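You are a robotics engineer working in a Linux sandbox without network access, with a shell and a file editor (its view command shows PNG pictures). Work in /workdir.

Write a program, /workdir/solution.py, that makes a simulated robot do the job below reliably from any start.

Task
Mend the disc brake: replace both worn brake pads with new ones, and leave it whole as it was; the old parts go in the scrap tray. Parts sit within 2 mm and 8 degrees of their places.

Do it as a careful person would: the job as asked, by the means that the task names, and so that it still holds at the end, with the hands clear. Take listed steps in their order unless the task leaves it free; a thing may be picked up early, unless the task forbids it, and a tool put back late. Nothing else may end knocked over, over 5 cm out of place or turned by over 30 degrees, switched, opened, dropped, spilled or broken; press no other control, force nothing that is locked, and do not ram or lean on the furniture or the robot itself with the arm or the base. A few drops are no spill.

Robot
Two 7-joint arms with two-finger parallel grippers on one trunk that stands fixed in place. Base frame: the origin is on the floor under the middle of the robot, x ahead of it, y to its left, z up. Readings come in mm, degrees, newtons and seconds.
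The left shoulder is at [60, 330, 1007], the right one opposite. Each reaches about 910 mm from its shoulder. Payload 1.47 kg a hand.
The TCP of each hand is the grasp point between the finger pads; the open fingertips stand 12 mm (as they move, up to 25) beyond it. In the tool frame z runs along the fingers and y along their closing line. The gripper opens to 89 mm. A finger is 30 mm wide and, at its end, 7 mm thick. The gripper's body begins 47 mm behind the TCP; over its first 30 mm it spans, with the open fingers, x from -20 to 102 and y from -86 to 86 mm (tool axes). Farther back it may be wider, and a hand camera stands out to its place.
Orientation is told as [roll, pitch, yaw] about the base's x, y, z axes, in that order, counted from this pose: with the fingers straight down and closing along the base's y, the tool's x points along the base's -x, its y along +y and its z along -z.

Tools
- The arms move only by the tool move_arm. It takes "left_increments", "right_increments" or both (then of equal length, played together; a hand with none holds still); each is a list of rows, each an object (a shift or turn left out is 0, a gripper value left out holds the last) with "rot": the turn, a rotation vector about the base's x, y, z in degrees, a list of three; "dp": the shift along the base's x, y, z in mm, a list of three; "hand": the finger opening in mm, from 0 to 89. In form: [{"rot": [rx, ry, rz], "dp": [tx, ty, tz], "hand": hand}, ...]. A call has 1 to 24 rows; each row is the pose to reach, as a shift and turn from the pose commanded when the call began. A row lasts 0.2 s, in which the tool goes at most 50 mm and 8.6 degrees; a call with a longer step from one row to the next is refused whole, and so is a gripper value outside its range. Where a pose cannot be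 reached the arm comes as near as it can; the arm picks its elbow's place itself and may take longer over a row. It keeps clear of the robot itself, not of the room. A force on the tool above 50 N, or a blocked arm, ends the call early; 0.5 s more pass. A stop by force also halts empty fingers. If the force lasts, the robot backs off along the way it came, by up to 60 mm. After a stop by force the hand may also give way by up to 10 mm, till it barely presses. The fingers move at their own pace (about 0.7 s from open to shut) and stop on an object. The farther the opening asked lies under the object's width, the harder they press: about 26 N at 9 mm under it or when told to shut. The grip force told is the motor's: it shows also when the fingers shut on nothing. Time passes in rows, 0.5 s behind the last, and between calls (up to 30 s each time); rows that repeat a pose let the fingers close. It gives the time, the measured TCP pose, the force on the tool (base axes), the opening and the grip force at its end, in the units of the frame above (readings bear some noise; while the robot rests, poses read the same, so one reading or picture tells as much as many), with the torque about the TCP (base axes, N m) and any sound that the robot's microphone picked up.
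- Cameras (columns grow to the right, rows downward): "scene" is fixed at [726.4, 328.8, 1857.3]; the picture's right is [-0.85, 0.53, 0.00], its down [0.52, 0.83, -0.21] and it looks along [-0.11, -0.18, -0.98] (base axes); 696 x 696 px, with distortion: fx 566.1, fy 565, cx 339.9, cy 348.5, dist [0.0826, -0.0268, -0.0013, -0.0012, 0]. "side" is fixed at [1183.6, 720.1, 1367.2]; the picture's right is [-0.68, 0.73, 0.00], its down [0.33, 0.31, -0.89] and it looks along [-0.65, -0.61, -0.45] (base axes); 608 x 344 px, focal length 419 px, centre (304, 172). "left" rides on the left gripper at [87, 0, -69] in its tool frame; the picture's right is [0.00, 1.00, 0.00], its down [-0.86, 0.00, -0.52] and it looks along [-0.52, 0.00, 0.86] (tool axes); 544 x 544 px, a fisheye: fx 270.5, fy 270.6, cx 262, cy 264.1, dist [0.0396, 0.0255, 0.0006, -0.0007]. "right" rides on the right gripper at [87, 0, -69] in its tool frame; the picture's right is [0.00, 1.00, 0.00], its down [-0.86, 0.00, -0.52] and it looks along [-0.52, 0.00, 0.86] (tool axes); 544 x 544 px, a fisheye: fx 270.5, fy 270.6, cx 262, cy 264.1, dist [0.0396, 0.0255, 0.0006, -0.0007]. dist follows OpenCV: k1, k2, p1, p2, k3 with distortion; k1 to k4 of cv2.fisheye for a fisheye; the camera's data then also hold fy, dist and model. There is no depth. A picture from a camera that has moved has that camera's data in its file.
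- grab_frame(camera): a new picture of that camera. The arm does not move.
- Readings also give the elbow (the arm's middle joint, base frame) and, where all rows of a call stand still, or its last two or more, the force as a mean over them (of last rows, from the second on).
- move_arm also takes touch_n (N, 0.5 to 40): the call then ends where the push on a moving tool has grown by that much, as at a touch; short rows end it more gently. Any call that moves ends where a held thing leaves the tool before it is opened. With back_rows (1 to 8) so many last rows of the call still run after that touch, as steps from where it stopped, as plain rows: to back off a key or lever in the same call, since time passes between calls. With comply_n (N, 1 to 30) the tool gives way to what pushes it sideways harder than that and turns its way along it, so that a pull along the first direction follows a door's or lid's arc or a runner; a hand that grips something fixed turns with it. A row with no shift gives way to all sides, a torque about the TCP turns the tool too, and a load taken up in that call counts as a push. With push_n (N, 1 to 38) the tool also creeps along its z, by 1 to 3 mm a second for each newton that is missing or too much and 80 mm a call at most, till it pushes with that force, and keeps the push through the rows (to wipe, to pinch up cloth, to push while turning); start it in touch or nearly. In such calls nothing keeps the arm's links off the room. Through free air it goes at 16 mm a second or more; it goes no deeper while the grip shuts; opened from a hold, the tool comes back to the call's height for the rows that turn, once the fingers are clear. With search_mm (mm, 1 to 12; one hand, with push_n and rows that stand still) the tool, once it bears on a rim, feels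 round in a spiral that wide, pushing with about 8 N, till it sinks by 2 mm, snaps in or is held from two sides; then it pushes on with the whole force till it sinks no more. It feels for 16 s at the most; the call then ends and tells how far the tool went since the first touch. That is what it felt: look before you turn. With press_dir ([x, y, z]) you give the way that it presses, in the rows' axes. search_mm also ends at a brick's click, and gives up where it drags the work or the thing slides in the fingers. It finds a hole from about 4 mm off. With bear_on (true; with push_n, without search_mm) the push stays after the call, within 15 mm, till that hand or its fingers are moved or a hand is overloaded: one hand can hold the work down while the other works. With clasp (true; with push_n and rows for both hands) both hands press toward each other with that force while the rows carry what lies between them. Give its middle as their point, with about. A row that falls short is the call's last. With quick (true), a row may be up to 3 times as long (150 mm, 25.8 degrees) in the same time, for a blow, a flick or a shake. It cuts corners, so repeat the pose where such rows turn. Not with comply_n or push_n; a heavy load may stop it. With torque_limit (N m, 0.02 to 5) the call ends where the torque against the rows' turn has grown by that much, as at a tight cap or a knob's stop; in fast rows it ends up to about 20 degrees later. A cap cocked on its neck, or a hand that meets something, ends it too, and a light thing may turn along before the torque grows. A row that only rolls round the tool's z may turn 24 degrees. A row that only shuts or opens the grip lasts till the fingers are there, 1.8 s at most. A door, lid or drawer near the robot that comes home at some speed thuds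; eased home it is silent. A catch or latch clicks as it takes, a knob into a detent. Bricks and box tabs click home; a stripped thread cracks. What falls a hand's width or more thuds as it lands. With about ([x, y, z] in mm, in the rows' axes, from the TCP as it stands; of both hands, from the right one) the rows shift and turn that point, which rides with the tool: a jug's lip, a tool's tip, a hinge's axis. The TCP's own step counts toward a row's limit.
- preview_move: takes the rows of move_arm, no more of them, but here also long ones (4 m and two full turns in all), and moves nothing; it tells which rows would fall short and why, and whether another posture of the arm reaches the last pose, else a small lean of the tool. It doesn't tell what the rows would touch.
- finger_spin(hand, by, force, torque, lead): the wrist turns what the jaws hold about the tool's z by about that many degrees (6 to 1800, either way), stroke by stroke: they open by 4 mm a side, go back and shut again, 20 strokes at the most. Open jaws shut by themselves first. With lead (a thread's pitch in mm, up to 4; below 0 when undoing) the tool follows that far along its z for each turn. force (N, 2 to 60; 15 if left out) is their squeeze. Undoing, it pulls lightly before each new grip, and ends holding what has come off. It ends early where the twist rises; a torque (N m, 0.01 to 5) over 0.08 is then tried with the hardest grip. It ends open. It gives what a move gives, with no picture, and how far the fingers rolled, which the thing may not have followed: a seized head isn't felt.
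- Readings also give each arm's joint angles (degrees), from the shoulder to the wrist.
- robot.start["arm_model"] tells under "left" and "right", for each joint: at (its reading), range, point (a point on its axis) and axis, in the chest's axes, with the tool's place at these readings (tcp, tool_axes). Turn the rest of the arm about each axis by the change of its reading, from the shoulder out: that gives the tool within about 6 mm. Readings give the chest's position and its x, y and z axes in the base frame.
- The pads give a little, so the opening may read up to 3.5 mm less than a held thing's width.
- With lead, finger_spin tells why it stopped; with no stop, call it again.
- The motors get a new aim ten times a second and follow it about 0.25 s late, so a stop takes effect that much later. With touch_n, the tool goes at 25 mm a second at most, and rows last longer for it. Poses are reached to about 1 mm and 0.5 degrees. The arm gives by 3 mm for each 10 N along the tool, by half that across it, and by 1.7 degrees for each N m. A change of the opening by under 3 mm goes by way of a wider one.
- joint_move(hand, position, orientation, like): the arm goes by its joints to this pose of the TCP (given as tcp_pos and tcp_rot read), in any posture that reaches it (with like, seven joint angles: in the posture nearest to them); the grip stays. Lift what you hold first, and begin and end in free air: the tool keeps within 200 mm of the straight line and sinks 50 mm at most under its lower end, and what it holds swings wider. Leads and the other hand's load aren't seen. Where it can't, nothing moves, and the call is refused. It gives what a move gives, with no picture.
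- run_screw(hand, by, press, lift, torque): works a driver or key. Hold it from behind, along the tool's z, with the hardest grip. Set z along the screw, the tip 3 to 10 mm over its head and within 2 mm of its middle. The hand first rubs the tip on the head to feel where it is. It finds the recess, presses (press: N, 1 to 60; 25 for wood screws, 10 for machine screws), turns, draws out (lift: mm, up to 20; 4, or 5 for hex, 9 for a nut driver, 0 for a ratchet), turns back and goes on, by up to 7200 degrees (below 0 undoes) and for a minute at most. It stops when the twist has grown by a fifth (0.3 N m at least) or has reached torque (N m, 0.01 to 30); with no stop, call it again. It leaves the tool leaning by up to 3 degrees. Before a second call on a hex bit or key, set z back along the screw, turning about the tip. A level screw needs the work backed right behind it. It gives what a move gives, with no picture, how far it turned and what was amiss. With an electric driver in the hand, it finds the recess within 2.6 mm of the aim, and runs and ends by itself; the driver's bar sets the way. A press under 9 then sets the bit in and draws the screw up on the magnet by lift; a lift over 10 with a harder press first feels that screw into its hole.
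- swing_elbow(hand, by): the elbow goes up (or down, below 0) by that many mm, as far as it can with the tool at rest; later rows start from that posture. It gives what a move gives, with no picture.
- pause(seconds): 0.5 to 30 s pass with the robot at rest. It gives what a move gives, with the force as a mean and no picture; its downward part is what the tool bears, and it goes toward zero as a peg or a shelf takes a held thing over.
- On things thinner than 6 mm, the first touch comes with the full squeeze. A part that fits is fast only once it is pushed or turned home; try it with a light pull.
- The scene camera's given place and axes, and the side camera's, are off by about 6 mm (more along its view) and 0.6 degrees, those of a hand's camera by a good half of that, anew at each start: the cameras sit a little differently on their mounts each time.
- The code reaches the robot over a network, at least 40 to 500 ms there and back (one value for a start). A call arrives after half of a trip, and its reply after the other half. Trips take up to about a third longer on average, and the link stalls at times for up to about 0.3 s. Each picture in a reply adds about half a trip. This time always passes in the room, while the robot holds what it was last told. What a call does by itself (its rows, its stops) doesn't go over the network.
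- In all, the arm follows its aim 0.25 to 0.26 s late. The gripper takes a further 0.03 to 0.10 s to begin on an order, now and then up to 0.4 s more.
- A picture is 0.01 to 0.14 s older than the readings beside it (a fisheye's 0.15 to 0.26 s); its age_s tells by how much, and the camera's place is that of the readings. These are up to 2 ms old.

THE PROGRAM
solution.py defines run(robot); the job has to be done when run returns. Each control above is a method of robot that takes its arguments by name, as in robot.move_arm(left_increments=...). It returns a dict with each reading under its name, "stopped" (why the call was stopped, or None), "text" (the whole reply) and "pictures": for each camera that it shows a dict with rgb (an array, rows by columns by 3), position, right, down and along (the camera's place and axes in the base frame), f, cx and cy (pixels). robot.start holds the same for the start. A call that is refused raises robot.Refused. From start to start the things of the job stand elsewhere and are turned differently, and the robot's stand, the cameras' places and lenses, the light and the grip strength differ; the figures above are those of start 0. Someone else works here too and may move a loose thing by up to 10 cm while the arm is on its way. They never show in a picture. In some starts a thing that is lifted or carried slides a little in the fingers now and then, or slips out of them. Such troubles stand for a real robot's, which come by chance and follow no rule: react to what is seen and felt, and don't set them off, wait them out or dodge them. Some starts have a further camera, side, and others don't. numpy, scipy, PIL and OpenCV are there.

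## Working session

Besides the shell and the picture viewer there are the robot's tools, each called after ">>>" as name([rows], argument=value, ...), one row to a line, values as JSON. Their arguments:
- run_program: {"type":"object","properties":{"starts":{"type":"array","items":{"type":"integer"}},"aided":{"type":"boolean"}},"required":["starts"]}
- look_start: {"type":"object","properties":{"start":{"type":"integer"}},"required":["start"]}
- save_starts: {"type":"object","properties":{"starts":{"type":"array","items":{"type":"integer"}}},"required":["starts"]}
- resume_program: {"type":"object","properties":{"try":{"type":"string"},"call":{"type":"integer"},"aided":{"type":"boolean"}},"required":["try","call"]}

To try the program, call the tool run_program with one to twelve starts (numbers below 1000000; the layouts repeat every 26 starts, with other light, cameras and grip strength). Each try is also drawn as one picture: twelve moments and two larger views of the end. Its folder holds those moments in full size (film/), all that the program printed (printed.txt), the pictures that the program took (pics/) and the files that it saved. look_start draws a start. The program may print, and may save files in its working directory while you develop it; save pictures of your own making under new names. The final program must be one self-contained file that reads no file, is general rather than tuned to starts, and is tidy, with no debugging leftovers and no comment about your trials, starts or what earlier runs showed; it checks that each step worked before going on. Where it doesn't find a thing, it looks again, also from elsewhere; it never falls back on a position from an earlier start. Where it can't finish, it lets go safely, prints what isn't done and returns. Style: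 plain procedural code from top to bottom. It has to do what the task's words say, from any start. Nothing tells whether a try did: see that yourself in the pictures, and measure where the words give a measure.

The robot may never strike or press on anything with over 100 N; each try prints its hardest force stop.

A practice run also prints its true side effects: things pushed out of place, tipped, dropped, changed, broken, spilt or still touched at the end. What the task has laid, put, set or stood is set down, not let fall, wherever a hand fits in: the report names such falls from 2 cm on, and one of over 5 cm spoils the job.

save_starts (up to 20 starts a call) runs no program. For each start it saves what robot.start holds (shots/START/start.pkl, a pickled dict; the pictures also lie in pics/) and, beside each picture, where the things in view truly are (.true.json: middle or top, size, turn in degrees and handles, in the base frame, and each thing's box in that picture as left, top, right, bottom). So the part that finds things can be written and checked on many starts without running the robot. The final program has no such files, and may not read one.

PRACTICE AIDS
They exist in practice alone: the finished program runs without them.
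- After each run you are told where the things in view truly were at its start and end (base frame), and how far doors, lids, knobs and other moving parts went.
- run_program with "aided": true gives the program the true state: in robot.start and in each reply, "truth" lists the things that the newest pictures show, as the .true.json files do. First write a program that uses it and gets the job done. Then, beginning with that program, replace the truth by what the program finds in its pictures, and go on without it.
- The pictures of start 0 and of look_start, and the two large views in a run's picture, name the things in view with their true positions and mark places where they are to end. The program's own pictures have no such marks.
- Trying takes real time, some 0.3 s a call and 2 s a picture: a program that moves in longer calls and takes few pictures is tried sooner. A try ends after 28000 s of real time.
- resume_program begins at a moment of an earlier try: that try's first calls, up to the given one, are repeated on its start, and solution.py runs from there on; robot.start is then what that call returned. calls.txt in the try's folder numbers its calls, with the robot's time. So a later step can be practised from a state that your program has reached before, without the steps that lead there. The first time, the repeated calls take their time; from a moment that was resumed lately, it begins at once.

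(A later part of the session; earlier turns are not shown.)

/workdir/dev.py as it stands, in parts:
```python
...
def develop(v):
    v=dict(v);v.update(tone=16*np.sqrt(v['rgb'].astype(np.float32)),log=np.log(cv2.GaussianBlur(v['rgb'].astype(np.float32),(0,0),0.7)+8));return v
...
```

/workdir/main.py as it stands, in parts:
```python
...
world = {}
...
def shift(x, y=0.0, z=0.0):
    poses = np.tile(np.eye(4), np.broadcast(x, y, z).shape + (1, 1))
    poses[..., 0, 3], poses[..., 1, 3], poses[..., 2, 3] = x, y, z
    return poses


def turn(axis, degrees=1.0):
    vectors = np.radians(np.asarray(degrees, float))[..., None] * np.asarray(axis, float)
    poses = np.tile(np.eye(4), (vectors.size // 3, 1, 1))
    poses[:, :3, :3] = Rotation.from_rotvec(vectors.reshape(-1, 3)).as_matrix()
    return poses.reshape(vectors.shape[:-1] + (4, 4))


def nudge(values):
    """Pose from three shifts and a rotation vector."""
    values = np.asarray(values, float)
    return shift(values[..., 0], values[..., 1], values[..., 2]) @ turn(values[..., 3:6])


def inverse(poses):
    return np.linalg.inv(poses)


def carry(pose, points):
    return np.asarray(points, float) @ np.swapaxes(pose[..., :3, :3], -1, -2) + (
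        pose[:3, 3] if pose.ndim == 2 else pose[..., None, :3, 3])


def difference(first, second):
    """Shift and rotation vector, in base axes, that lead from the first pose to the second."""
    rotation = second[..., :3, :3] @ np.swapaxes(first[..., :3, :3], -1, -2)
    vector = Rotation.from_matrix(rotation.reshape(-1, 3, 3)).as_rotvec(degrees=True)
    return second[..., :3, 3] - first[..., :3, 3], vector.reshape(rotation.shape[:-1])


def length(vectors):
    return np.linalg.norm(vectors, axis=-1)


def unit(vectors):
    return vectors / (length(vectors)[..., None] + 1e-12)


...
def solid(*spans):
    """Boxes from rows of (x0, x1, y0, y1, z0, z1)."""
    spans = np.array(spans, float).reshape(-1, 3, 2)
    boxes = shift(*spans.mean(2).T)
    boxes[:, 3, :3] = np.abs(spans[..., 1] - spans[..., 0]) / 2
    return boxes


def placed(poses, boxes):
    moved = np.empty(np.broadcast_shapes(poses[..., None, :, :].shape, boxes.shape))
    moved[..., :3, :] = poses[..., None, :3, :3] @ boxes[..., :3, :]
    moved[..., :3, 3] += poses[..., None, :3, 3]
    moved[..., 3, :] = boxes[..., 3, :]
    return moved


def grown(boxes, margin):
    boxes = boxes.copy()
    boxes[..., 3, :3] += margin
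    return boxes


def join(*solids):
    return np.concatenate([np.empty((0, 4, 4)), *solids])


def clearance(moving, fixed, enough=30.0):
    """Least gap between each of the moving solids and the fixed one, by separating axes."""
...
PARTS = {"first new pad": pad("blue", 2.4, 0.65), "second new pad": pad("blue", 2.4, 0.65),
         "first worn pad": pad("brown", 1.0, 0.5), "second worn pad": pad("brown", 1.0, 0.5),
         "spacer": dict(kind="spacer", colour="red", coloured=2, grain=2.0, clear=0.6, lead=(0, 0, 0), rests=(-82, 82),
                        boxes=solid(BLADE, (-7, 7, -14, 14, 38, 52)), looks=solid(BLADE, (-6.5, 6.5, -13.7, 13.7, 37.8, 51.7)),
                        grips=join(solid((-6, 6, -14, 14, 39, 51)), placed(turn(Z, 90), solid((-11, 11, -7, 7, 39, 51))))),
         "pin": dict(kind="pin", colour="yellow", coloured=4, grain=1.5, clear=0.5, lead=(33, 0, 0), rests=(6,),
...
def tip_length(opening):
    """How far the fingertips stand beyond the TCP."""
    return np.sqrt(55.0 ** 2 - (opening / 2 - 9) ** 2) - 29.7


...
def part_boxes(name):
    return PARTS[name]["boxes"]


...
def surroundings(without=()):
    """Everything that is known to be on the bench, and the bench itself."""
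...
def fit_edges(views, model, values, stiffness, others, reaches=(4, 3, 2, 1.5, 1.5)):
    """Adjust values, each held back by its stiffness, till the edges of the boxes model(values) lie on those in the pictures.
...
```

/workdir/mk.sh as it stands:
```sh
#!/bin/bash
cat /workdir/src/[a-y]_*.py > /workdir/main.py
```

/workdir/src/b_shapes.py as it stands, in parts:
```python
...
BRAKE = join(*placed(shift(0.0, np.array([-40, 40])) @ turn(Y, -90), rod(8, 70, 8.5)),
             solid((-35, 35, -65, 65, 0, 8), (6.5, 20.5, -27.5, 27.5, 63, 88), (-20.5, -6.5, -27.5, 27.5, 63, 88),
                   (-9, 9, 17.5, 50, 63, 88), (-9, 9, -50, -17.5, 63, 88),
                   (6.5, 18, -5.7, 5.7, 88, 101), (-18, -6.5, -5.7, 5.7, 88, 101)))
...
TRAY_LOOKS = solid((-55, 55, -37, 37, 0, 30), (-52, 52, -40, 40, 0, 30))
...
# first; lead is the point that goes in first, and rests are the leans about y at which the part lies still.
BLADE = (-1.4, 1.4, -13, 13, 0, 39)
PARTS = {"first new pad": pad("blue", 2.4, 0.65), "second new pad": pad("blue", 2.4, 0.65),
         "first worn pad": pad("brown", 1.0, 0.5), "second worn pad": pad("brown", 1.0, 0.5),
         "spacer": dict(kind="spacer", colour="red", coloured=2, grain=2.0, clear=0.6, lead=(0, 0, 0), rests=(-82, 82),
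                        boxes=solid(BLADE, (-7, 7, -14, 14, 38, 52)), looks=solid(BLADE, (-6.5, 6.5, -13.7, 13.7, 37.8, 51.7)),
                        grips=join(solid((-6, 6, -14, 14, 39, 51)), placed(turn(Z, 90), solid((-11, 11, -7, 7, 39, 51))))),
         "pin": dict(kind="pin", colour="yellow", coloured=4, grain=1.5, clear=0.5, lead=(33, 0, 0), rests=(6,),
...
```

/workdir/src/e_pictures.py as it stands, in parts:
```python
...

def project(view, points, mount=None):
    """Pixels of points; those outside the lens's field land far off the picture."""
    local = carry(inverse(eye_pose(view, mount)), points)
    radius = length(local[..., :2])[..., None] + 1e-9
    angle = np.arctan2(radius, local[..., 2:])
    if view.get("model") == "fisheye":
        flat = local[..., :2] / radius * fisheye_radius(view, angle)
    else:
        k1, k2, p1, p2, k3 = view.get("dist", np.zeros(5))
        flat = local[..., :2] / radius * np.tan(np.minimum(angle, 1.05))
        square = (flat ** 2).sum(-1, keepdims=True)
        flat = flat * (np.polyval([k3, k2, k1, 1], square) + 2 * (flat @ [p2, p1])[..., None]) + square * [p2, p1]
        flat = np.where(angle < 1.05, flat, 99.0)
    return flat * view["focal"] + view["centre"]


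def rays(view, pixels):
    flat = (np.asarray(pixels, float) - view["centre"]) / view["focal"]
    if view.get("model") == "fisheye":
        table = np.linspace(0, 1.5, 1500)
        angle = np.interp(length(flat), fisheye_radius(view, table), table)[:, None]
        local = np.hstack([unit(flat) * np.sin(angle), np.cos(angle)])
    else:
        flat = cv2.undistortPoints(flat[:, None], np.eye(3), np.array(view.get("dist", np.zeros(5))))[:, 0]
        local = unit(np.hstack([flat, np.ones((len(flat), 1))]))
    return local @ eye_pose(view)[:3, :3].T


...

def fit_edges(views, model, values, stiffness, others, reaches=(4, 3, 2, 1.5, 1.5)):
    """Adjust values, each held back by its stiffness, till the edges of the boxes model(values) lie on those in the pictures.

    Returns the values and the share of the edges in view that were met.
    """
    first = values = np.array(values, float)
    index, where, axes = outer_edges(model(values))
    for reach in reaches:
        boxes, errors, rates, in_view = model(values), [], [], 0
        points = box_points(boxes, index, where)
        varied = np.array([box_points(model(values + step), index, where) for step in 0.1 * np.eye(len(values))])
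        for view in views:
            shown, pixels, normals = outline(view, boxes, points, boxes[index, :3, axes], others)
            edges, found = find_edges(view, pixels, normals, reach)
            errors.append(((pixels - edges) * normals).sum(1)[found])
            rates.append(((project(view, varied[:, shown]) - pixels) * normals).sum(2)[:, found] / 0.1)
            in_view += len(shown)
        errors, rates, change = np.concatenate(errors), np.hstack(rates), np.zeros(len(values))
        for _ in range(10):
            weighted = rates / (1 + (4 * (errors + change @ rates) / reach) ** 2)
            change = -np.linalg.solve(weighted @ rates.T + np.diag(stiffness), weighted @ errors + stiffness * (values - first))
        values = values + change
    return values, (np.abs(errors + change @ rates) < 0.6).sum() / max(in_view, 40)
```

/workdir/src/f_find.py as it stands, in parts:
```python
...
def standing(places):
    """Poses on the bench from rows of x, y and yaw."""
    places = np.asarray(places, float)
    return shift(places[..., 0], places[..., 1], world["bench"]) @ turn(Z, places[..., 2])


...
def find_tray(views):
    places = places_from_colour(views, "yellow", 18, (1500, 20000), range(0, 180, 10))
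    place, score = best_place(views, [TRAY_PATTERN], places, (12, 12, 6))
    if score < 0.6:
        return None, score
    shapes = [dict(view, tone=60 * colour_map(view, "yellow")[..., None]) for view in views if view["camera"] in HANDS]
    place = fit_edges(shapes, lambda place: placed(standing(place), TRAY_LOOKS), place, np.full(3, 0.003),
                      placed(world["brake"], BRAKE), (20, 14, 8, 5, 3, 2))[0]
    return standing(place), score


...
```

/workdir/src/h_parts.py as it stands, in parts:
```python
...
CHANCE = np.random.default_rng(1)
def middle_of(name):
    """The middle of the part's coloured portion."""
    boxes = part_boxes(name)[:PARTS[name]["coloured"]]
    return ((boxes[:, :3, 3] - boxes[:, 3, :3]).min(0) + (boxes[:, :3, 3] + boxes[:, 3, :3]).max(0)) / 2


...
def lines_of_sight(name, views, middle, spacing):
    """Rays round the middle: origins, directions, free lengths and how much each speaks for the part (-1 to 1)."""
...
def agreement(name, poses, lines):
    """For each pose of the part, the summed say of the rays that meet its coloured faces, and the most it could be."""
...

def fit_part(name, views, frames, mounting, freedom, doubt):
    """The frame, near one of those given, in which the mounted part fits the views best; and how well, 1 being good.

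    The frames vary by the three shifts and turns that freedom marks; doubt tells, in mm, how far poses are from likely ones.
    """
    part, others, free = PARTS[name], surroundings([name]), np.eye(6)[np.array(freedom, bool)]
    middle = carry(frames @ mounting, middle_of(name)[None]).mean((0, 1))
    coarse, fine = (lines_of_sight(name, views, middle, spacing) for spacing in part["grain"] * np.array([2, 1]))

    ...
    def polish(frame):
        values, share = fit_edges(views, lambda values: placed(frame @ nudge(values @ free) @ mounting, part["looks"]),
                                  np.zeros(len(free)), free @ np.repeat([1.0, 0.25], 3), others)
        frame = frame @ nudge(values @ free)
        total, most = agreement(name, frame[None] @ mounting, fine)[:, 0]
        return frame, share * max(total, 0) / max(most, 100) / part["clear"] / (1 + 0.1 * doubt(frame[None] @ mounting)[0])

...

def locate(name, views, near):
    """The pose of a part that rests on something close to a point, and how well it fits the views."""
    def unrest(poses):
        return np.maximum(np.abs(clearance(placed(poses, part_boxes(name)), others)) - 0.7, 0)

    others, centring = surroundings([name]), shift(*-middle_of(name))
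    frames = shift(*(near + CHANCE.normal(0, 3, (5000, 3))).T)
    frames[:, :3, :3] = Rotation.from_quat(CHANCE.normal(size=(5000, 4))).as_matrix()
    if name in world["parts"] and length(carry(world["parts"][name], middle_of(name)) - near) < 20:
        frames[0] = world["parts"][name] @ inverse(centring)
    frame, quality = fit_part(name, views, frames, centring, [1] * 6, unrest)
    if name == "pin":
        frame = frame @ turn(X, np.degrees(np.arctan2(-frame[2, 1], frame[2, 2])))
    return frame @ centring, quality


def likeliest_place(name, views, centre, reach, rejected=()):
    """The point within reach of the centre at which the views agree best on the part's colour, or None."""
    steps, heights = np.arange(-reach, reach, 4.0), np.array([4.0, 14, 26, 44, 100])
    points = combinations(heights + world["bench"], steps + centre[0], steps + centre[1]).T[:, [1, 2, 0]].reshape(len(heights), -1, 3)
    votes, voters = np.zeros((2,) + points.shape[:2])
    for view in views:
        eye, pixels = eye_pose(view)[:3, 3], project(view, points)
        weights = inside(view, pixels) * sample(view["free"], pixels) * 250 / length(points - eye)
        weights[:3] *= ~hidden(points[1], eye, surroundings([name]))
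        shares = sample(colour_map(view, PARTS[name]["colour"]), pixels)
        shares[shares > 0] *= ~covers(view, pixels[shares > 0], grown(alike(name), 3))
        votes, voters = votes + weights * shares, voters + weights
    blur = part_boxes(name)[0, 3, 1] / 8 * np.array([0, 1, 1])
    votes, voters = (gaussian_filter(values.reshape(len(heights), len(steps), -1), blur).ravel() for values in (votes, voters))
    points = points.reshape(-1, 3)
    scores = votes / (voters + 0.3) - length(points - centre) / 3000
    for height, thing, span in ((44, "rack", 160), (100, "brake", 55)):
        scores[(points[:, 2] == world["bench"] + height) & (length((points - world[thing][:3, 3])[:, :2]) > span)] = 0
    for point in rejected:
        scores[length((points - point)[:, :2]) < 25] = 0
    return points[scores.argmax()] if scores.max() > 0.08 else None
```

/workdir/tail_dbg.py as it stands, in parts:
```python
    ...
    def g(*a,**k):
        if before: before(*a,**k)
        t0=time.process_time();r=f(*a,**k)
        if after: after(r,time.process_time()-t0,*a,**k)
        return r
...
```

View /workdir/v/a.png

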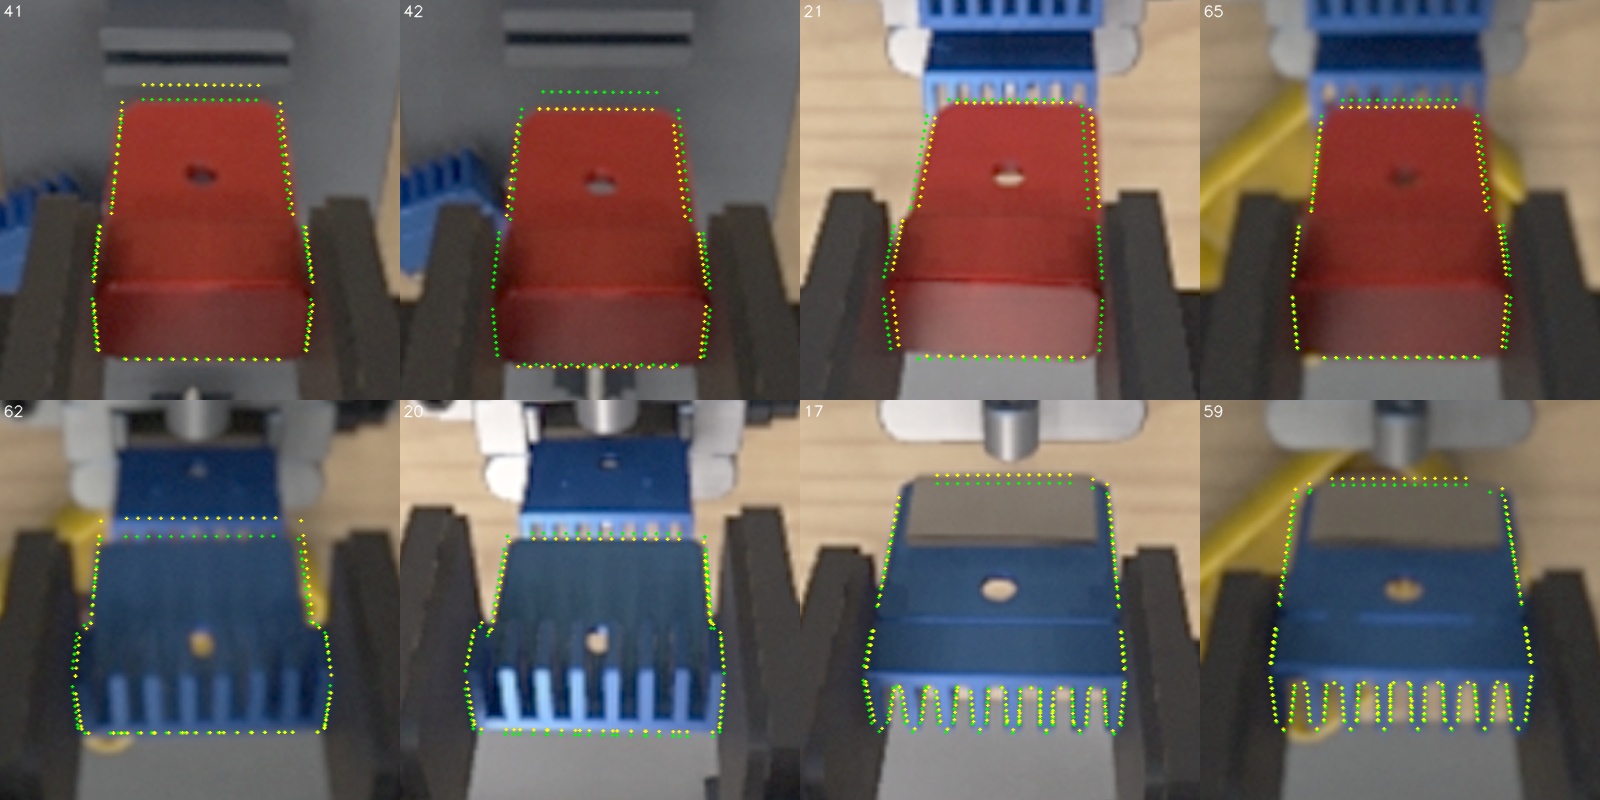

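```bash
cd /workdir; export OMP_NUM_THREADS=1; cat > t42.py <<'E'
from dev import *
H=pickle.load(open('holds.pkl','rb'))
def load(k):
    e=H[k];M.world.clear();M.world.update(e['world']);v=develop(e['views'][0]);n=e['name'];h=v['camera']
    return e,v,n,v['tool']@M.inverse(M.world[h]['grasp']['tool'])
if __name__=='__main__':
  for k in (1,9,12,24,41,51,54,65):
    e,v,n,P0=load(k)
    def model(p): return M.placed(P0@M.shift(p[0],p[1],0),M.solid((-1.4,1.4,-13-p[2],13+p[2],-p[3],39),(-6.5,6.5,-13.7-p[4],13.7+p[4],37.8,51.7+p[5])))
    p,s=M.fit_edges([v],model,np.zeros(6),np.array([1e3,.1,.1,.1,.1,.1]),M.surroundings([n]));print(k,p,round(s,2))
  for k in (6,8,17,20,34,37,39,47,50,59,62,64):
    e,v,n,P0=load(k)
    def model(p):
        fins=[(0,11.5,y-1,y+1,32,42+p[4]) for y in np.linspace(-16-p[3],16+p[3],8)]
        return M.placed(P0@M.shift(0.,p[0],0),M.grown(M.solid((0,1.6,-17-p[1],17+p[1],-p[2],33),(-2.4,1,-14.5,14.5,1.5,17.5),(0,2.4,-17-p[3],17+p[3],32,42+p[4]),*fins),-.15))
    p,s=M.fit_edges([v],model,np.zeros(5),np.array([.1,.1,.1,.1,.1]),M.surroundings([n]));print(k,p,round(s,2))
E
python3 t42.py
```

```text
1 [-0.    0.5   0.68 -0.27 -0.19 -0.03] 0.85
9 [-0.    0.1   0.71 -1.23 -0.04  0.42] 0.78
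12 [-0.    0.15  0.6  -0.71 -0.55  0.17] 0.89
24 [-0.    0.06  0.65 -0.35 -0.23 -0.05] 0.8
41 [ 0.   -0.09  0.67 -0.19 -0.18  0.12] 0.85
51 [-0.    0.1   0.04 -0.78 -0.36 -0.16] 0.72
54 [-0.    0.1   0.42 -1.45 -0.16  0.1 ] 0.8
65 [ 0.   -0.17  1.04 -2.23 -0.19 -0.08] 0.76
6 [-0.39 -0.14  0.71 -0.14  0.12] 0.76
8 [-0.36 -0.13 -0.2  -0.05  0.05] 0.91
17 [ 0.03 -0.01 -0.32 -0.29 -0.18] 0.72
20 [-0.06 -0.3  -1.42 -0.21 -0.74] 0.95
34 [ 0.06 -0.05  0.4  -0.08 -0.51] 0.87
37 [-0.12 -0.09  0.99 -0.35  1.96] 0.93
39 [-0.12  0.17 -0.25 -0.1  -0.29] 0.85
47 [-0.07 -0.21 -0.38 -0.26 -0.04] 0.9
50 [ 0.2  -0.16 -0.45 -0.02 -0.2 ] 0.82
59 [-0.09  0.14  0.56  0.06 -0.07] 0.64
62 [-0.13 -0.72 -0.76 -0.06  0.05] 0.73
64 [-0.16 -0.33  0.39 -0.05 -0.64] 0.89
```

```bash
cd /workdir; export OMP_NUM_THREADS=1; python3 - <<'E'
p='src/b_shapes.py';s=open(p).read()
s=s.replace('BLADE = (-1.4, 1.4, -13, 13, 0, 39)\n','')
s=s.replace('''boxes=solid(BLADE, (-7, 7, -14, 14, 38, 52)), looks=solid(BLADE, (-6.5, 6.5, -13.7, 13.7, 37.8, 51.7)),
''','''boxes=solid((-1.4, 1.4, -13.6, 13.6, 0, 39), (-7, 7, -14, 14, 38, 52)),
                        looks=solid((-1.4, 1.4, -13.6, 13.6, 0.6, 39), (-6.5, 6.5, -13.55, 13.55, 37.8, 51.7)),
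''')
open(p,'w').write(s)
p='src/e_pictures.py';s=open(p).read()
s=s.replace('''def fit_edges(views, model, values, stiffness, others, reaches=(4, 3, 2, 1.5, 1.5)):
    """Adjust values, each held back by its stiffness, till the edges of the boxes model(values) lie on those in the pictures.
''','''def fit_edges(views, model, values, stiffness, others, reaches=(4, 3, 2, 1.5, 1.5)):
    """Adjust values, each drawn to zero by its stiffness, till the edges of the boxes model(values) lie on those in the pictures.
''')
s=s.replace("    first = values = np.array(values, float)\n","")
s=s.replace("stiffness * (values - first))","stiffness * values)")
s=s.replace('''    flat = (np.asarray(pixels, float) - view["centre"]) / view["focal"]
    if view.get("model") == "fisheye":''','''    flat = (np.asarray(pixels, float) - view["centre"]) / view["focal"]
    if view.get("model") == "fisheye" or not len(flat):''')
open(p,'w').write(s)
p='src/f_find.py';s=open(p).read()
s=s.replace('''    place = fit_edges(shapes, lambda place: placed(standing(place), TRAY_LOOKS), place, np.full(3, 0.003),
                      placed(world["brake"], BRAKE), (20, 14, 8, 5, 3, 2))[0]
    return standing(place), score''','''    change = fit_edges(shapes, lambda change: placed(standing(place + change), TRAY_LOOKS), np.zeros(3), np.full(3, 0.003),
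                       placed(world["brake"], BRAKE), (20, 14, 8, 5, 3, 2))[0]
    return standing(place + change), score''')
open(p,'w').write(s)
E
grep -n "fisheye_radius(view, table)" -B4 -A6 src/e_pictures.py; python3 -c "
import json;print(json.load(open('start0/pics/000_side.json')))"
```

```text
52-def rays(view, pixels):
53-    flat = (np.asarray(pixels, float) - view["centre"]) / view["focal"]
54-    if view.get("model") == "fisheye" or not len(flat):
55-        table = np.linspace(0, 1.5, 1500)
56:        angle = np.interp(length(flat), fisheye_radius(view, table), table)[:, None]
57-        local = np.hstack([unit(flat) * np.sin(angle), np.cos(angle)])
58-    else:
59-        flat = cv2.undistortPoints(flat[:, None], np.eye(3), np.array(view.get("dist", np.zeros(5))))[:, 0]
60-        local = unit(np.hstack([flat, np.ones((len(flat), 1))]))
61-    return local @ eye_pose(view)[:3, :3].T
62-
{'position': [1183.6, 720.1, 1367.2], 'right': [-0.6807, 0.7325, 0.0], 'down': [0.3327, 0.3092, -0.8909], 'along': [-0.6526, -0.6065, -0.4541], 'f': 418.8, 'cx': 304.0, 'cy': 172.0, 'age_s': 0.04}
```

```bash
cd /workdir; export OMP_NUM_THREADS=1; python3 - <<'E'
p='src/e_pictures.py';s=open(p).read()
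s=s.replace('''    if view.get("model") == "fisheye" or not len(flat):''','''    if view.get("model") == "fisheye":''')
s=s.replace('''        flat = cv2.undistortPoints(flat[:, None], np.eye(3), np.array(view.get("dist", np.zeros(5))))[:, 0]
        local = unit(np.hstack([flat, np.ones((len(flat), 1))]))
''','''        straight = flat
        for _ in range(6):
            straight = straight + flat - distorted(view, straight)
        local = unit(np.hstack([straight, np.ones((len(flat), 1))]))
''')
s=s.replace('''        k1, k2, p1, p2, k3 = view.get("dist", np.zeros(5))
        flat = local[..., :2] / radius * np.tan(np.minimum(angle, 1.05))
        square = (flat ** 2).sum(-1, keepdims=True)
        flat = flat * (np.polyval([k3, k2, k1, 1], square) + 2 * (flat @ [p2, p1])[..., None]) + square * [p2, p1]
        flat = np.where(angle < 1.05, flat, 99.0)
''','''        flat = np.where(angle < 1.05, distorted(view, local[..., :2] / radius * np.tan(np.minimum(angle, 1.05))), 99.0)
''')
s=s.replace('''def project(view, points''','''def distorted(view, flat):
    k1, k2, p1, p2, k3 = view.get("dist", np.zeros(5))
    square = (flat ** 2).sum(-1, keepdims=True)
    return flat * (np.polyval([k3, k2, k1, 1], square) + 2 * (flat @ [p2, p1])[..., None]) + square * [p2, p1]


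def project(view, points''')
open(p,'w').write(s)

p='src/h_parts.py';s=open(p).read()
a=s.index('def fit_part');b=s.index('def locate')
s=s[:a]+'''def polish(name, views, lines, frame, mounting, leeway, values=np.zeros(6)):
    """Move the frame, by about its leeway in the three shifts and turns, till the mounted part's edges fit the views.

    The shape may swell a little, as blur makes it do. Returns the change, starting from values, and its quality, 1 being good.
    """
    def model(values):
        return placed(frame @ nudge(values[:-1] @ free) @ mounting, grown(PARTS[name]["looks"], values[-1]))

    free = np.eye(6)[leeway > 0]
    values, share = fit_edges(views, model, np.append(free @ values, 0), np.append(free @ leeway, 0.15) ** -2.0, surroundings([name]))
    total, most = agreement(name, frame[None] @ nudge(values[:-1] @ free) @ mounting, lines)[:, 0]
    return values[:-1] @ free, share * max(total, 0) / max(most, 100) / PARTS[name]["clear"]


def jostle(freedom, *shape):
    return CHANCE.normal(size=shape + (6,)) * [1, 1, 1, 3, 3, 3] * freedom


def match_colour(name, frames, mounting, freedom, doubt, coarse, fine):
    """The few frames, near those given, in which the mounted part agrees best with the coarse and then the fine rays.

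    The frames vary by the three shifts and turns that freedom marks; doubt tells, in mm, how far poses are from likely ones.
    """
    scores = agreement(name, frames @ mounting, coarse)[0]
    for keep, spread, lines in ((80, 3, coarse), (60, 3, coarse), (40, 2, coarse), (30, 1.5, coarse),
                                (16, 1, fine), (10, 0.7, fine), (8, 0.5, fine), (6, 0.3, fine)):
        steps = jostle(freedom, keep, 24) * spread * (np.arange(24) > 0)[:, None]
        trials = (frames[np.argsort(-scores)[:keep], None] @ nudge(steps)).reshape(-1, 4, 4)
        scores = (agreement(name, trials @ mounting, lines)[0] / (1 + 0.02 / spread * doubt(trials @ mounting))).reshape(keep, 24)
        frames, scores = trials[24 * np.arange(keep) + scores.argmax(1)], scores.max(1)
    return frames[np.argsort(-scores)]


def coarse_and_fine(name, views, middle):
    return [lines_of_sight(name, views, middle, share * PARTS[name]["grain"]) for share in (2, 1)]


'''+s[b:]
a=s.index('def locate');b=s.index('def likeliest_place')
s=s[:a]+'''def locate(name, views, near):
    """The pose of a part that rests on something close to a point, and how well it fits the views."""
    def unrest(poses):
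        return np.maximum(np.abs(clearance(placed(poses, part_boxes(name)), others)) - 0.7, 0)

    def settle(frame):
        change, quality = polish(name, views, fine, frame, centring, np.repeat([1.0, 2.0], 3))
        return frame @ nudge(change), quality / (1 + 0.1 * unrest(frame[None] @ nudge(change) @ centring)[0])

    others, centring, (coarse, fine) = surroundings([name]), shift(*-middle_of(name)), coarse_and_fine(name, views, near)
    frames = shift(*(near + CHANCE.normal(0, 3, (5000, 3))).T)
    frames[:, :3, :3] = Rotation.from_quat(CHANCE.normal(size=(5000, 4))).as_matrix()
    if name in world["parts"] and length(carry(world["parts"][name], middle_of(name)) - near) < 20:
        frames[0] = world["parts"][name] @ inverse(centring)
    frames = join(frames[:1], match_colour(name, frames, centring, 1, unrest, coarse, fine))
    if name == "pin":
        frames = join(frames, shift(*frames[1, :3, 3]) @ turn(Z, range(0, 360, 10)) @ turn(Y, 5))
    fits = [settle(frame) for frame in frames]
    for _ in range(6):
        fits.append(settle(max(fits, key=lambda fit: fit[1])[0] @ nudge(jostle(1))))
    frame, quality = max(fits, key=lambda fit: fit[1])
    if name == "pin":
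        frame = frame @ turn(X, np.degrees(np.arctan2(-frame[2, 1], frame[2, 2])))
    return frame @ centring, quality


def slip_seen(name, view, pivot, mounting):
    """The shift and turn about the pivot, between the fingers, by which a held part has left its place; zero if it hasn't.

    One view tells little of shifts along its line of sight, so slips are taken to be as small as it allows.
    """
    def doubt(poses):
        return length(poses[:, :3, 3] - (pivot @ mounting)[:3, 3]) / 3

    leeway = np.array([0, 1, 3, 0, 0, 0] if name == "pin" else [0.8, 0.7, 3, 0, 3, 0])
    coarse, fine = coarse_and_fine(name, [view], carry(pivot @ mounting, middle_of(name)))
    frames = match_colour(name, pivot @ nudge(3 * CHANCE.normal(size=(600, 6)) * leeway), mounting, leeway > 0, doubt, coarse, fine)
    starts = np.hstack(difference(np.eye(4), inverse(pivot) @ frames))
    fits = [polish(name, [view], fine, pivot, mounting, leeway, start) for start in [np.zeros(6), *starts]]
    change, quality = max(fits[1:], key=lambda fit: fit[1])
    world['dbg']=fits
    return fits[0][0] if quality < 1.2 * fits[0][1] or quality < 0.33 else change


'''+s[b:]
open(p,'w').write(s)
E
./mk.sh; cat > t43.py <<'E'
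from t42 import *
import sys,time
def trial(k,d=np.zeros(6)):
    e,v,n,P0=load(k);g=M.world[v['camera']]['grasp']
    pivot=v['tool']@M.shift(0,0,M.tip_length(g['width'])-5)
    mounting=M.inverse(M.nudge(d))@M.inverse(pivot)@P0
    ch=M.slip_seen(n,v,pivot,mounting);F=M.world['dbg'];lead=M.PARTS[n]['lead']
    P=pivot@M.nudge(ch*[1,0,1,0,1,0])@mounting
    return ch,(M.carry(M.inverse(P0)@P,lead)-lead),F[0][1],max(f[1] for f in F[1:]),n
if __name__=='__main__':
  for k in range(int(sys.argv[1]),len(H),2):
    ch,l,q0,q1,n=trial(k);print('%d %s x%.1f z%.1f r%.1f lead(%.1f,%.1f) q%.2f/%.2f'%(k,n.split()[-2] if 'pad' in n else n,ch[0],ch[2],ch[4],l[0],l[2],q0,q1))
E
(python3 t43.py 0 > o0 & python3 t43.py 1 > o1; wait); cat o0 o1 | sort -n | paste - - 
```

```text
0 pin x0.0 z0.4 r0.0 lead(-0.0,-0.4) q0.80/0.80	1 spacer x0.1 z-0.0 r0.0 lead(0.2,0.0) q1.26/1.28
2 worn x-0.1 z-0.1 r0.3 lead(0.1,0.0) q1.29/1.29	3 worn x-0.0 z0.3 r-0.5 lead(-0.4,-0.1) q1.25/1.26
4 new x0.3 z0.3 r-1.5 lead(-1.5,0.1) q1.12/1.12	5 new x0.2 z1.1 r-1.2 lead(-1.3,-0.6) q1.12/1.12
6 new x-0.4 z1.0 r-1.4 lead(1.1,-1.1) q0.97/0.97	7 new x0.5 z0.4 r0.5 lead(0.3,-0.8) q1.06/1.06
8 new x-0.5 z0.6 r-0.2 lead(0.6,-0.7) q0.84/0.84	9 spacer x0.1 z-0.5 r-0.4 lead(-0.2,0.5) q1.05/1.06
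10 pin x0.0 z-1.7 r0.0 lead(0.0,1.7) q0.92/0.92	11 pin x0.0 z-0.7 r0.0 lead(-0.0,0.7) q0.78/0.78
12 spacer x-0.5 z0.1 r0.7 lead(0.1,-0.1) q1.10/1.10	13 worn x-0.6 z1.0 r0.7 lead(0.5,-0.4) q1.35/1.36
14 worn x0.1 z0.4 r-0.7 lead(-0.5,-0.3) q1.28/1.28	15 new x0.4 z0.5 r-0.5 lead(-0.4,-0.0) q0.76/0.76
16 new x-0.5 z1.2 r0.3 lead(-1.0,-0.6) q0.95/0.95	17 new x-0.9 z1.6 r3.7 lead(-1.1,-1.2) q0.87/0.88
18 new x-0.0 z0.4 r-1.5 lead(-0.3,0.0) q0.95/0.95	19 new x-0.6 z0.3 r1.5 lead(0.2,-0.2) q1.18/1.19
20 new x-0.5 z1.1 r-2.0 lead(-1.5,-0.6) q1.24/1.24	21 spacer x0.3 z0.4 r-1.2 lead(0.7,-0.4) q0.54/0.81
22 pin x0.0 z-0.6 r0.0 lead(0.0,0.6) q0.87/0.87	23 pin x0.0 z0.1 r0.0 lead(-0.0,-0.1) q0.68/0.67
24 spacer x-0.0 z0.1 r0.2 lead(0.1,-0.1) q1.17/1.19	25 worn x0.2 z0.2 r-1.3 lead(-0.7,-0.1) q1.58/1.58
26 worn x0.1 z0.3 r-0.7 lead(-0.4,-0.3) q1.31/1.33	27 new x0.4 z1.5 r12.6 lead(-4.5,0.0) q0.30/0.91
28 new x0.7 z-0.9 r0.2 lead(0.4,0.0) q0.96/0.96	29 new x0.4 z4.4 r2.8 lead(-0.2,-4.8) q0.49/1.10
30 new x0.2 z-0.4 r-0.0 lead(0.4,0.0) q1.09/1.09	31 new x-0.6 z1.6 r1.0 lead(-1.6,0.0) q0.72/0.73
32 new x-0.9 z1.1 r-0.3 lead(-1.1,-0.0) q0.75/0.76	33 new x0.0 z0.1 r0.8 lead(0.4,-0.3) q1.15/1.15
34 new x-0.0 z0.6 r0.1 lead(-0.1,-0.6) q1.10/1.10	35 new x-0.6 z2.1 r-2.0 lead(-2.1,-0.0) q0.79/0.80
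36 new x0.1 z0.2 r0.6 lead(0.4,-0.4) q1.22/1.23	37 new x-0.1 z0.6 r0.6 lead(0.3,-0.7) q0.94/1.29
38 new x0.6 z2.7 r-5.0 lead(-2.4,-1.4) q0.85/1.38	39 new x-0.1 z0.4 r-0.7 lead(-0.5,-0.3) q1.08/1.17
40 pin x0.0 z-0.3 r0.0 lead(-0.0,0.3) q0.83/0.83	41 spacer x-0.0 z-0.1 r0.4 lead(0.3,0.1) q1.26/1.23
42 spacer x-0.2 z-0.2 r-3.5 lead(-3.0,0.2) q1.13/1.12	43 worn x-0.1 z0.8 r1.1 lead(-0.4,-0.5) q0.98/0.98
44 worn x-0.1 z0.1 r-0.7 lead(-0.6,0.0) q1.32/1.34	45 new x0.8 z-1.2 r-1.1 lead(-1.9,-0.4) q0.85/0.94
46 new x-0.1 z0.9 r0.3 lead(0.6,-0.6) q0.85/0.86	47 new x-0.5 z0.4 r0.1 lead(-0.5,-0.4) q1.09/1.10
48 new x0.5 z0.6 r-0.3 lead(-0.7,0.0) q1.08/1.08	49 new x0.5 z4.3 r0.8 lead(-2.3,-3.6) q1.04/1.04
50 new x-0.4 z0.5 r-1.0 lead(1.0,-0.8) q0.73/0.73	51 spacer x-0.4 z0.3 r0.2 lead(-0.2,-0.3) q0.86/0.96
52 pin x0.0 z-0.4 r0.0 lead(-0.0,0.4) q1.02/1.02	53 pin x0.0 z-1.3 r0.0 lead(0.0,1.3) q0.33/0.33
54 spacer x-0.1 z-0.0 r-0.5 lead(-0.5,0.0) q1.10/1.12	55 worn x-0.2 z0.8 r-0.4 lead(-0.6,-0.6) q1.28/1.28
56 worn x-0.2 z0.1 r-0.8 lead(-0.7,0.1) q1.24/1.24	57 new x-0.3 z1.1 r-0.2 lead(-1.0,-0.1) q1.15/1.16
58 new x-1.0 z1.2 r-1.0 lead(-2.1,0.1) q1.05/1.07	59 new x0.4 z0.2 r3.0 lead(-2.2,0.2) q0.54/0.43
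60 new x-0.6 z0.1 r0.3 lead(-0.1,0.0) q1.16/1.17	61 new x-0.6 z0.6 r1.9 lead(0.2,-0.4) q0.77/0.77
62 new x-0.1 z0.0 r-0.5 lead(-0.4,0.1) q0.86/0.89	63 new x-0.1 z2.7 r-4.6 lead(-3.0,-1.6) q1.22/1.21
64 new x-0.2 z0.8 r-0.3 lead(-0.3,-0.7) q1.27/1.27	65 spacer x-0.0 z0.1 r-1.4 lead(1.1,-0.1) q0.74/0.77
66 pin x0.0 z-0.1 r0.0 lead(0.0,0.1) q0.56/0.60	
```

```bash
cd /workdir; export OMP_NUM_THREADS=1; cat > t44.py <<'E'
from t43 import *
for k in [int(a) for a in sys.argv[1:]]:
    out=[]
    for d in ([0,0,3,0,0,0],[0,0,7,0,0,0],[3,0,3,0,0,0],[-3,0,3,0,0,0],[0,0,2,0,8,0],[0,0,2,0,-15,0],[0,0,0,0,30,0]):
        d=np.array(d,float)
        if H[k]['name']=='pin': d=d*[0,0,1,0,0,0]
        ch,l,q0,q1,n=trial(k,d);out.append('(%4.1f,%4.1f,r%5.1f)'%(l[0],l[2],ch[4]-d[4]))
    print(k,n[-7:],*out,flush=True)
E
(python3 t44.py 1 2 5 8 19 34 41 0 > o0 & python3 t44.py 13 37 47 50 62 64 65 52 > o1; wait); cat o0 o1
```

```text
1 spacer ( 0.3, 0.2,r  0.0) ( 0.5, 0.5,r  0.0) (-1.3,-2.3,r  1.2) ( 2.0, 2.5,r -0.7) ( 0.1, 0.2,r -0.3) ( 0.6, 0.1,r  0.8) (-22.1, 6.4,r-28.6)
2 orn pad ( 0.2, 0.2,r  0.2) ( 0.5, 0.3,r  0.2) (-1.9,-1.5,r  1.9) ( 2.3, 1.6,r -0.8) (-0.2, 0.2,r -0.8) ( 6.9,-0.0,r 13.4) (-12.9, 7.9,r-27.5)
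5 new pad (-1.0,-0.5,r -1.2) (-0.8,-0.5,r -1.3) (-2.3,-0.6,r  0.6) ( 1.0,-0.4,r -2.4) (-1.7,-0.5,r -2.6) ( 2.3,-0.6,r  5.4) (-17.0, 3.8,r-26.2)
8 new pad ( 0.6,-0.6,r -0.2) ( 0.5,-0.4,r -0.2) ( 1.2,-1.5,r  0.2) ( 0.0, 0.3,r -0.7) ( 0.7,-0.6,r -0.5) ( 0.4,-0.5,r  0.4) (14.2,-2.8,r-23.8)
19 new pad ( 0.4,-0.2,r  1.8) ( 0.6,-0.2,r  2.0) (-0.7,-0.3,r  3.0) ( 1.6,-0.0,r -0.7) (-0.4,-0.1,r -0.1) ( 2.2,-0.2,r  5.4) (-15.8, 4.9,r-26.0)
34 new pad ( 0.0,-0.4,r  0.1) ( 0.2,-0.3,r  0.0) (-1.9,-1.9,r  0.9) ( 1.8, 0.8,r -0.5) (-0.1,-0.5,r -0.3) ( 0.3,-0.5,r  1.1) (-18.5, 7.7,r-31.6)
41 spacer ( 0.5, 0.3,r  0.5) ( 0.6, 0.5,r  0.4) (-1.2,-1.9,r  1.1) ( 2.1, 2.4,r -0.1) ( 0.3, 0.2,r  0.2) ( 0.6, 0.2,r  0.9) (-22.7, 5.9,r-28.7)
0 pin (-0.0,-0.4,r  0.0) (-0.0,-0.2,r  0.0) (-0.0,-0.4,r  0.0) (-0.0,-0.4,r  0.0) (-0.0,-0.4,r  0.0) (-0.0,-0.4,r  0.0) (-0.0,-0.4,r  0.0)
13 orn pad ( 0.4,-0.3,r  0.7) ( 0.3,-0.3,r  0.6) ( 1.2,-0.6,r  1.4) (-0.9, 0.3,r -1.2) ( 1.0,-0.6,r -0.8) (-2.4, 0.7,r  5.7) (18.7,-3.0,r-27.4)
37 new pad ( 1.9, 1.1,r  4.5) ( 0.6,-0.4,r  0.6) ( 0.1,-0.8,r  4.9) ( 3.9, 4.0,r  1.6) ( 1.8, 1.7,r  2.3) ( 3.3,-1.2,r  6.1) (-13.8, 7.8,r-26.6)
47 new pad (-0.3,-0.3,r  0.1) (-0.2,-0.1,r  0.2) (-2.1,-2.0,r  0.2) ( 1.4, 1.4,r  0.0) (-0.7,-0.5,r -0.7) ( 0.0,-0.3,r  1.1) (-13.0,10.8,r-28.5)
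50 new pad ( 0.9,-0.7,r -1.0) ( 0.8,-0.5,r -0.9) ( 1.5, 4.6,r  2.3) ( 0.2, 0.3,r -1.0) ( 1.0,-0.7,r -1.1) ( 0.3,-0.0,r  0.3) (17.2,-3.5,r-29.4)
62 new pad (-0.3, 0.3,r -0.5) (-0.1, 0.5,r -0.5) (-2.0,-1.6,r  0.6) ( 1.6, 2.4,r -1.1) (-4.2, 1.6,r -7.4) ( 3.8,-0.6,r  7.0) (-14.7, 8.9,r-27.7)
64 new pad (-0.1,-0.6,r -0.1) (-0.0,-0.4,r -0.1) (-2.1,-2.5,r  0.0) ( 1.5, 1.2,r -0.3) (-3.1, 0.8,r -6.0) ( 3.9,-1.4,r  7.5) (-13.5, 9.6,r-28.3)
65 spacer ( 0.9, 0.1,r -1.4) ( 0.7, 0.5,r -1.5) ( 2.6,-2.4,r  0.0) (-0.7, 2.7,r -2.6) ( 1.1, 0.1,r -1.8) (-6.6, 0.6,r  8.7) ( 8.4,-10.6,r-12.6)
52 pin (-0.0, 0.7,r  0.0) (-0.0, 1.0,r  0.0) (-0.0, 0.7,r  0.0) (-0.0, 0.7,r  0.0) (-0.0, 0.5,r  0.0) (-0.0, 0.5,r  0.0) (-0.0, 0.4,r  0.0)
```

```bash
cd /workdir; export OMP_NUM_THREADS=1; python3 - <<'E'
p='src/h_parts.py';s=open(p).read()
a=s.index('def slip_seen');b=s.index('def likeliest_place')
s=s[:a]+'''def slip_seen(name, view, pivot, mounting):
    """The shift and turn about the pivot, between the fingers, by which a held part has left its place.

    One view tells little of shifts along its line of sight, so slips are taken to be as small as it allows.
    """
    def doubt(poses):
        return length(carry(inverse(pivot) @ poses @ inverse(mounting), [[0, 0, 0]])[:, 0] * [1, 1, 0.3]) / 2

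    leeway = np.array([0, 1, 3, 0, 0, 0] if name == "pin" else [0.8, 0.7, 3, 0, 3, 0])
    coarse, fine = coarse_and_fine(name, [view], carry(pivot @ mounting, middle_of(name)))
    slips = CHANCE.normal(size=(900, 6)) * leeway * [3, 1, 1.5, 1, 7, 1]
    frames = match_colour(name, pivot @ nudge(slips), mounting, leeway > 0, doubt, coarse, fine)
    fits = [polish(name, [view], fine, pivot, mounting, leeway + np.abs(slip) * [0.3, 0, 0.6, 0, 1, 0] * (leeway > 0), slip)
            for slip in [np.zeros(6), *np.hstack(difference(np.eye(4), inverse(pivot) @ frames))]]
    slip, quality = max(fits, key=lambda fit: fit[1])
    world['dbg']=fits
    return (quality > 0.33) * (slip if quality > 1.2 * fits[0][1] else fits[0][0])


'''+s[b:]
open(p,'w').write(s)
E
./mk.sh; (python3 t44.py 1 2 5 8 19 34 41  > o0 & python3 t44.py 13 37 47 50 62 64 65 > o1; wait); cat o0 o1;(python3 t43.py 0 > o0 & python3 t43.py 1 > o1; wait); cat o0 o1 | sort -n | awk '{split($NF,a,"[q/]"); if (a[3]>1.1*a[2]) print}'
```

```text
1 spacer ( 0.3, 0.2,r  0.0) ( 0.3, 0.2,r  0.0) (-1.5,-2.5,r  1.3) ( 2.0, 2.5,r -0.7) ( 0.1, 0.2,r -0.3) ( 0.3, 0.1,r  0.1) ( 0.2, 0.0,r  0.1)
2 orn pad ( 0.2, 0.2,r  0.2) ( 0.5, 0.3,r  0.2) (-1.9,-1.5,r  1.9) ( 2.3, 1.6,r -0.8) (-0.2, 0.2,r -0.8) ( 0.2, 0.1,r  0.3) ( 0.1, 0.0,r  0.3)
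5 new pad (-1.0,-0.5,r -1.2) (-1.6,-0.5,r -1.9) (-2.2,-0.6,r  0.4) ( 1.0,-0.4,r -2.4) (-1.7,-0.5,r -2.6) (-1.9,-0.5,r -2.2) (-1.4,-0.6,r -1.5)
8 new pad ( 0.6,-0.6,r -0.2) ( 0.6,-0.6,r -0.2) ( 2.4,-3.3,r -3.0) ( 0.0, 0.3,r -0.7) ( 0.7,-0.6,r -0.5) ( 2.0,-2.6,r -3.3) ( 2.0,-2.7,r -3.3)
19 new pad ( 0.4,-0.2,r  1.8) ( 0.4,-0.2,r  2.3) (-0.4,-0.3,r  3.4) ( 1.6,-0.0,r -0.7) (-0.4,-0.1,r -0.1) ( 0.5,-0.2,r  2.3) ( 0.4,-0.2,r  2.0)
34 new pad ( 0.0,-0.4,r  0.1) (-0.0,-0.5,r  0.1) (-1.9,-2.0,r  0.9) ( 1.8, 0.8,r -0.5) (-0.1,-0.5,r -0.3) (-0.0,-0.5,r  0.1) (-0.1,-0.6,r  0.1)
41 spacer ( 0.5, 0.3,r  0.5) ( 0.4, 0.2,r  0.4) (-1.1,-1.8,r  1.0) ( 2.1, 2.4,r -0.1) ( 0.3, 0.2,r  0.2) ( 0.4, 0.2,r  0.5) ( 0.3, 0.1,r  0.5)
13 orn pad ( 0.4,-0.3,r  0.7) ( 1.1,-0.7,r -0.3) ( 1.1,-0.6,r  1.0) (-0.9, 0.3,r -1.2) ( 1.0,-0.6,r -0.8) ( 0.7,-0.5,r  0.6) ( 0.5,-0.4,r  0.8)
37 new pad ( 0.3,-0.7,r  0.6) ( 1.9, 1.1,r  4.5) ( 0.1,-0.8,r  4.9) ( 3.9, 4.0,r  1.8) ( 1.7, 1.0,r  4.5) ( 2.0, 1.1,r  4.8) ( 0.3,-0.7,r  0.6)
47 new pad (-0.3,-0.3,r  0.1) (-0.6,-0.5,r  0.1) (-2.1,-2.0,r  0.1) ( 1.4, 1.4,r  0.0) (-0.7,-0.5,r -0.7) (-0.4,-0.4,r  0.1) (-0.5,-0.4,r  0.0)
50 new pad ( 0.9,-0.7,r -1.0) ( 1.0,-0.8,r -1.0) ( 1.6,-1.5,r -1.0) ( 0.2, 0.3,r -1.0) ( 1.0,-0.7,r -1.1) ( 1.0,-0.8,r -1.0) ( 2.2,-2.3,r -4.0)
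62 new pad (-0.3, 0.3,r -0.5) (-0.1, 0.5,r -0.5) (-2.0,-1.6,r  0.6) ( 1.6, 2.4,r -1.1) (-4.2, 1.6,r -7.4) ( 3.8,-0.6,r  7.0) (-4.5, 1.3,r -7.3)
64 new pad (-0.1,-0.6,r -0.1) (-0.0,-0.4,r -0.1) (-2.1,-2.5,r  0.0) ( 1.5, 1.2,r -0.3) (-0.5,-0.6,r -0.6) (-0.3,-0.6,r -0.3) (-0.5,-0.7,r -0.5)
65 spacer ( 0.9, 0.1,r -1.4) ( 0.7, 0.5,r -1.5) ( 2.6,-2.4,r  0.0) (-0.7, 2.7,r -2.6) ( 1.1, 0.1,r -1.8) (-6.6, 0.6,r  8.7) ( 1.1,-0.2,r -1.1)
21 spacer x0.3 z0.4 r-1.2 lead(0.7,-0.4) q0.54/0.81
27 new x0.5 z0.9 r14.2 lead(-4.2,0.0) q0.30/0.97
29 new x0.2 z4.2 r3.5 lead(0.3,-4.7) q0.49/1.14
38 new x0.5 z2.8 r-5.0 lead(-2.5,-1.4) q0.85/1.38
45 new x0.8 z-1.2 r-1.1 lead(-1.9,-0.4) q0.85/0.96
51 spacer x-0.4 z0.3 r0.2 lead(-0.2,-0.3) q0.86/0.98
```

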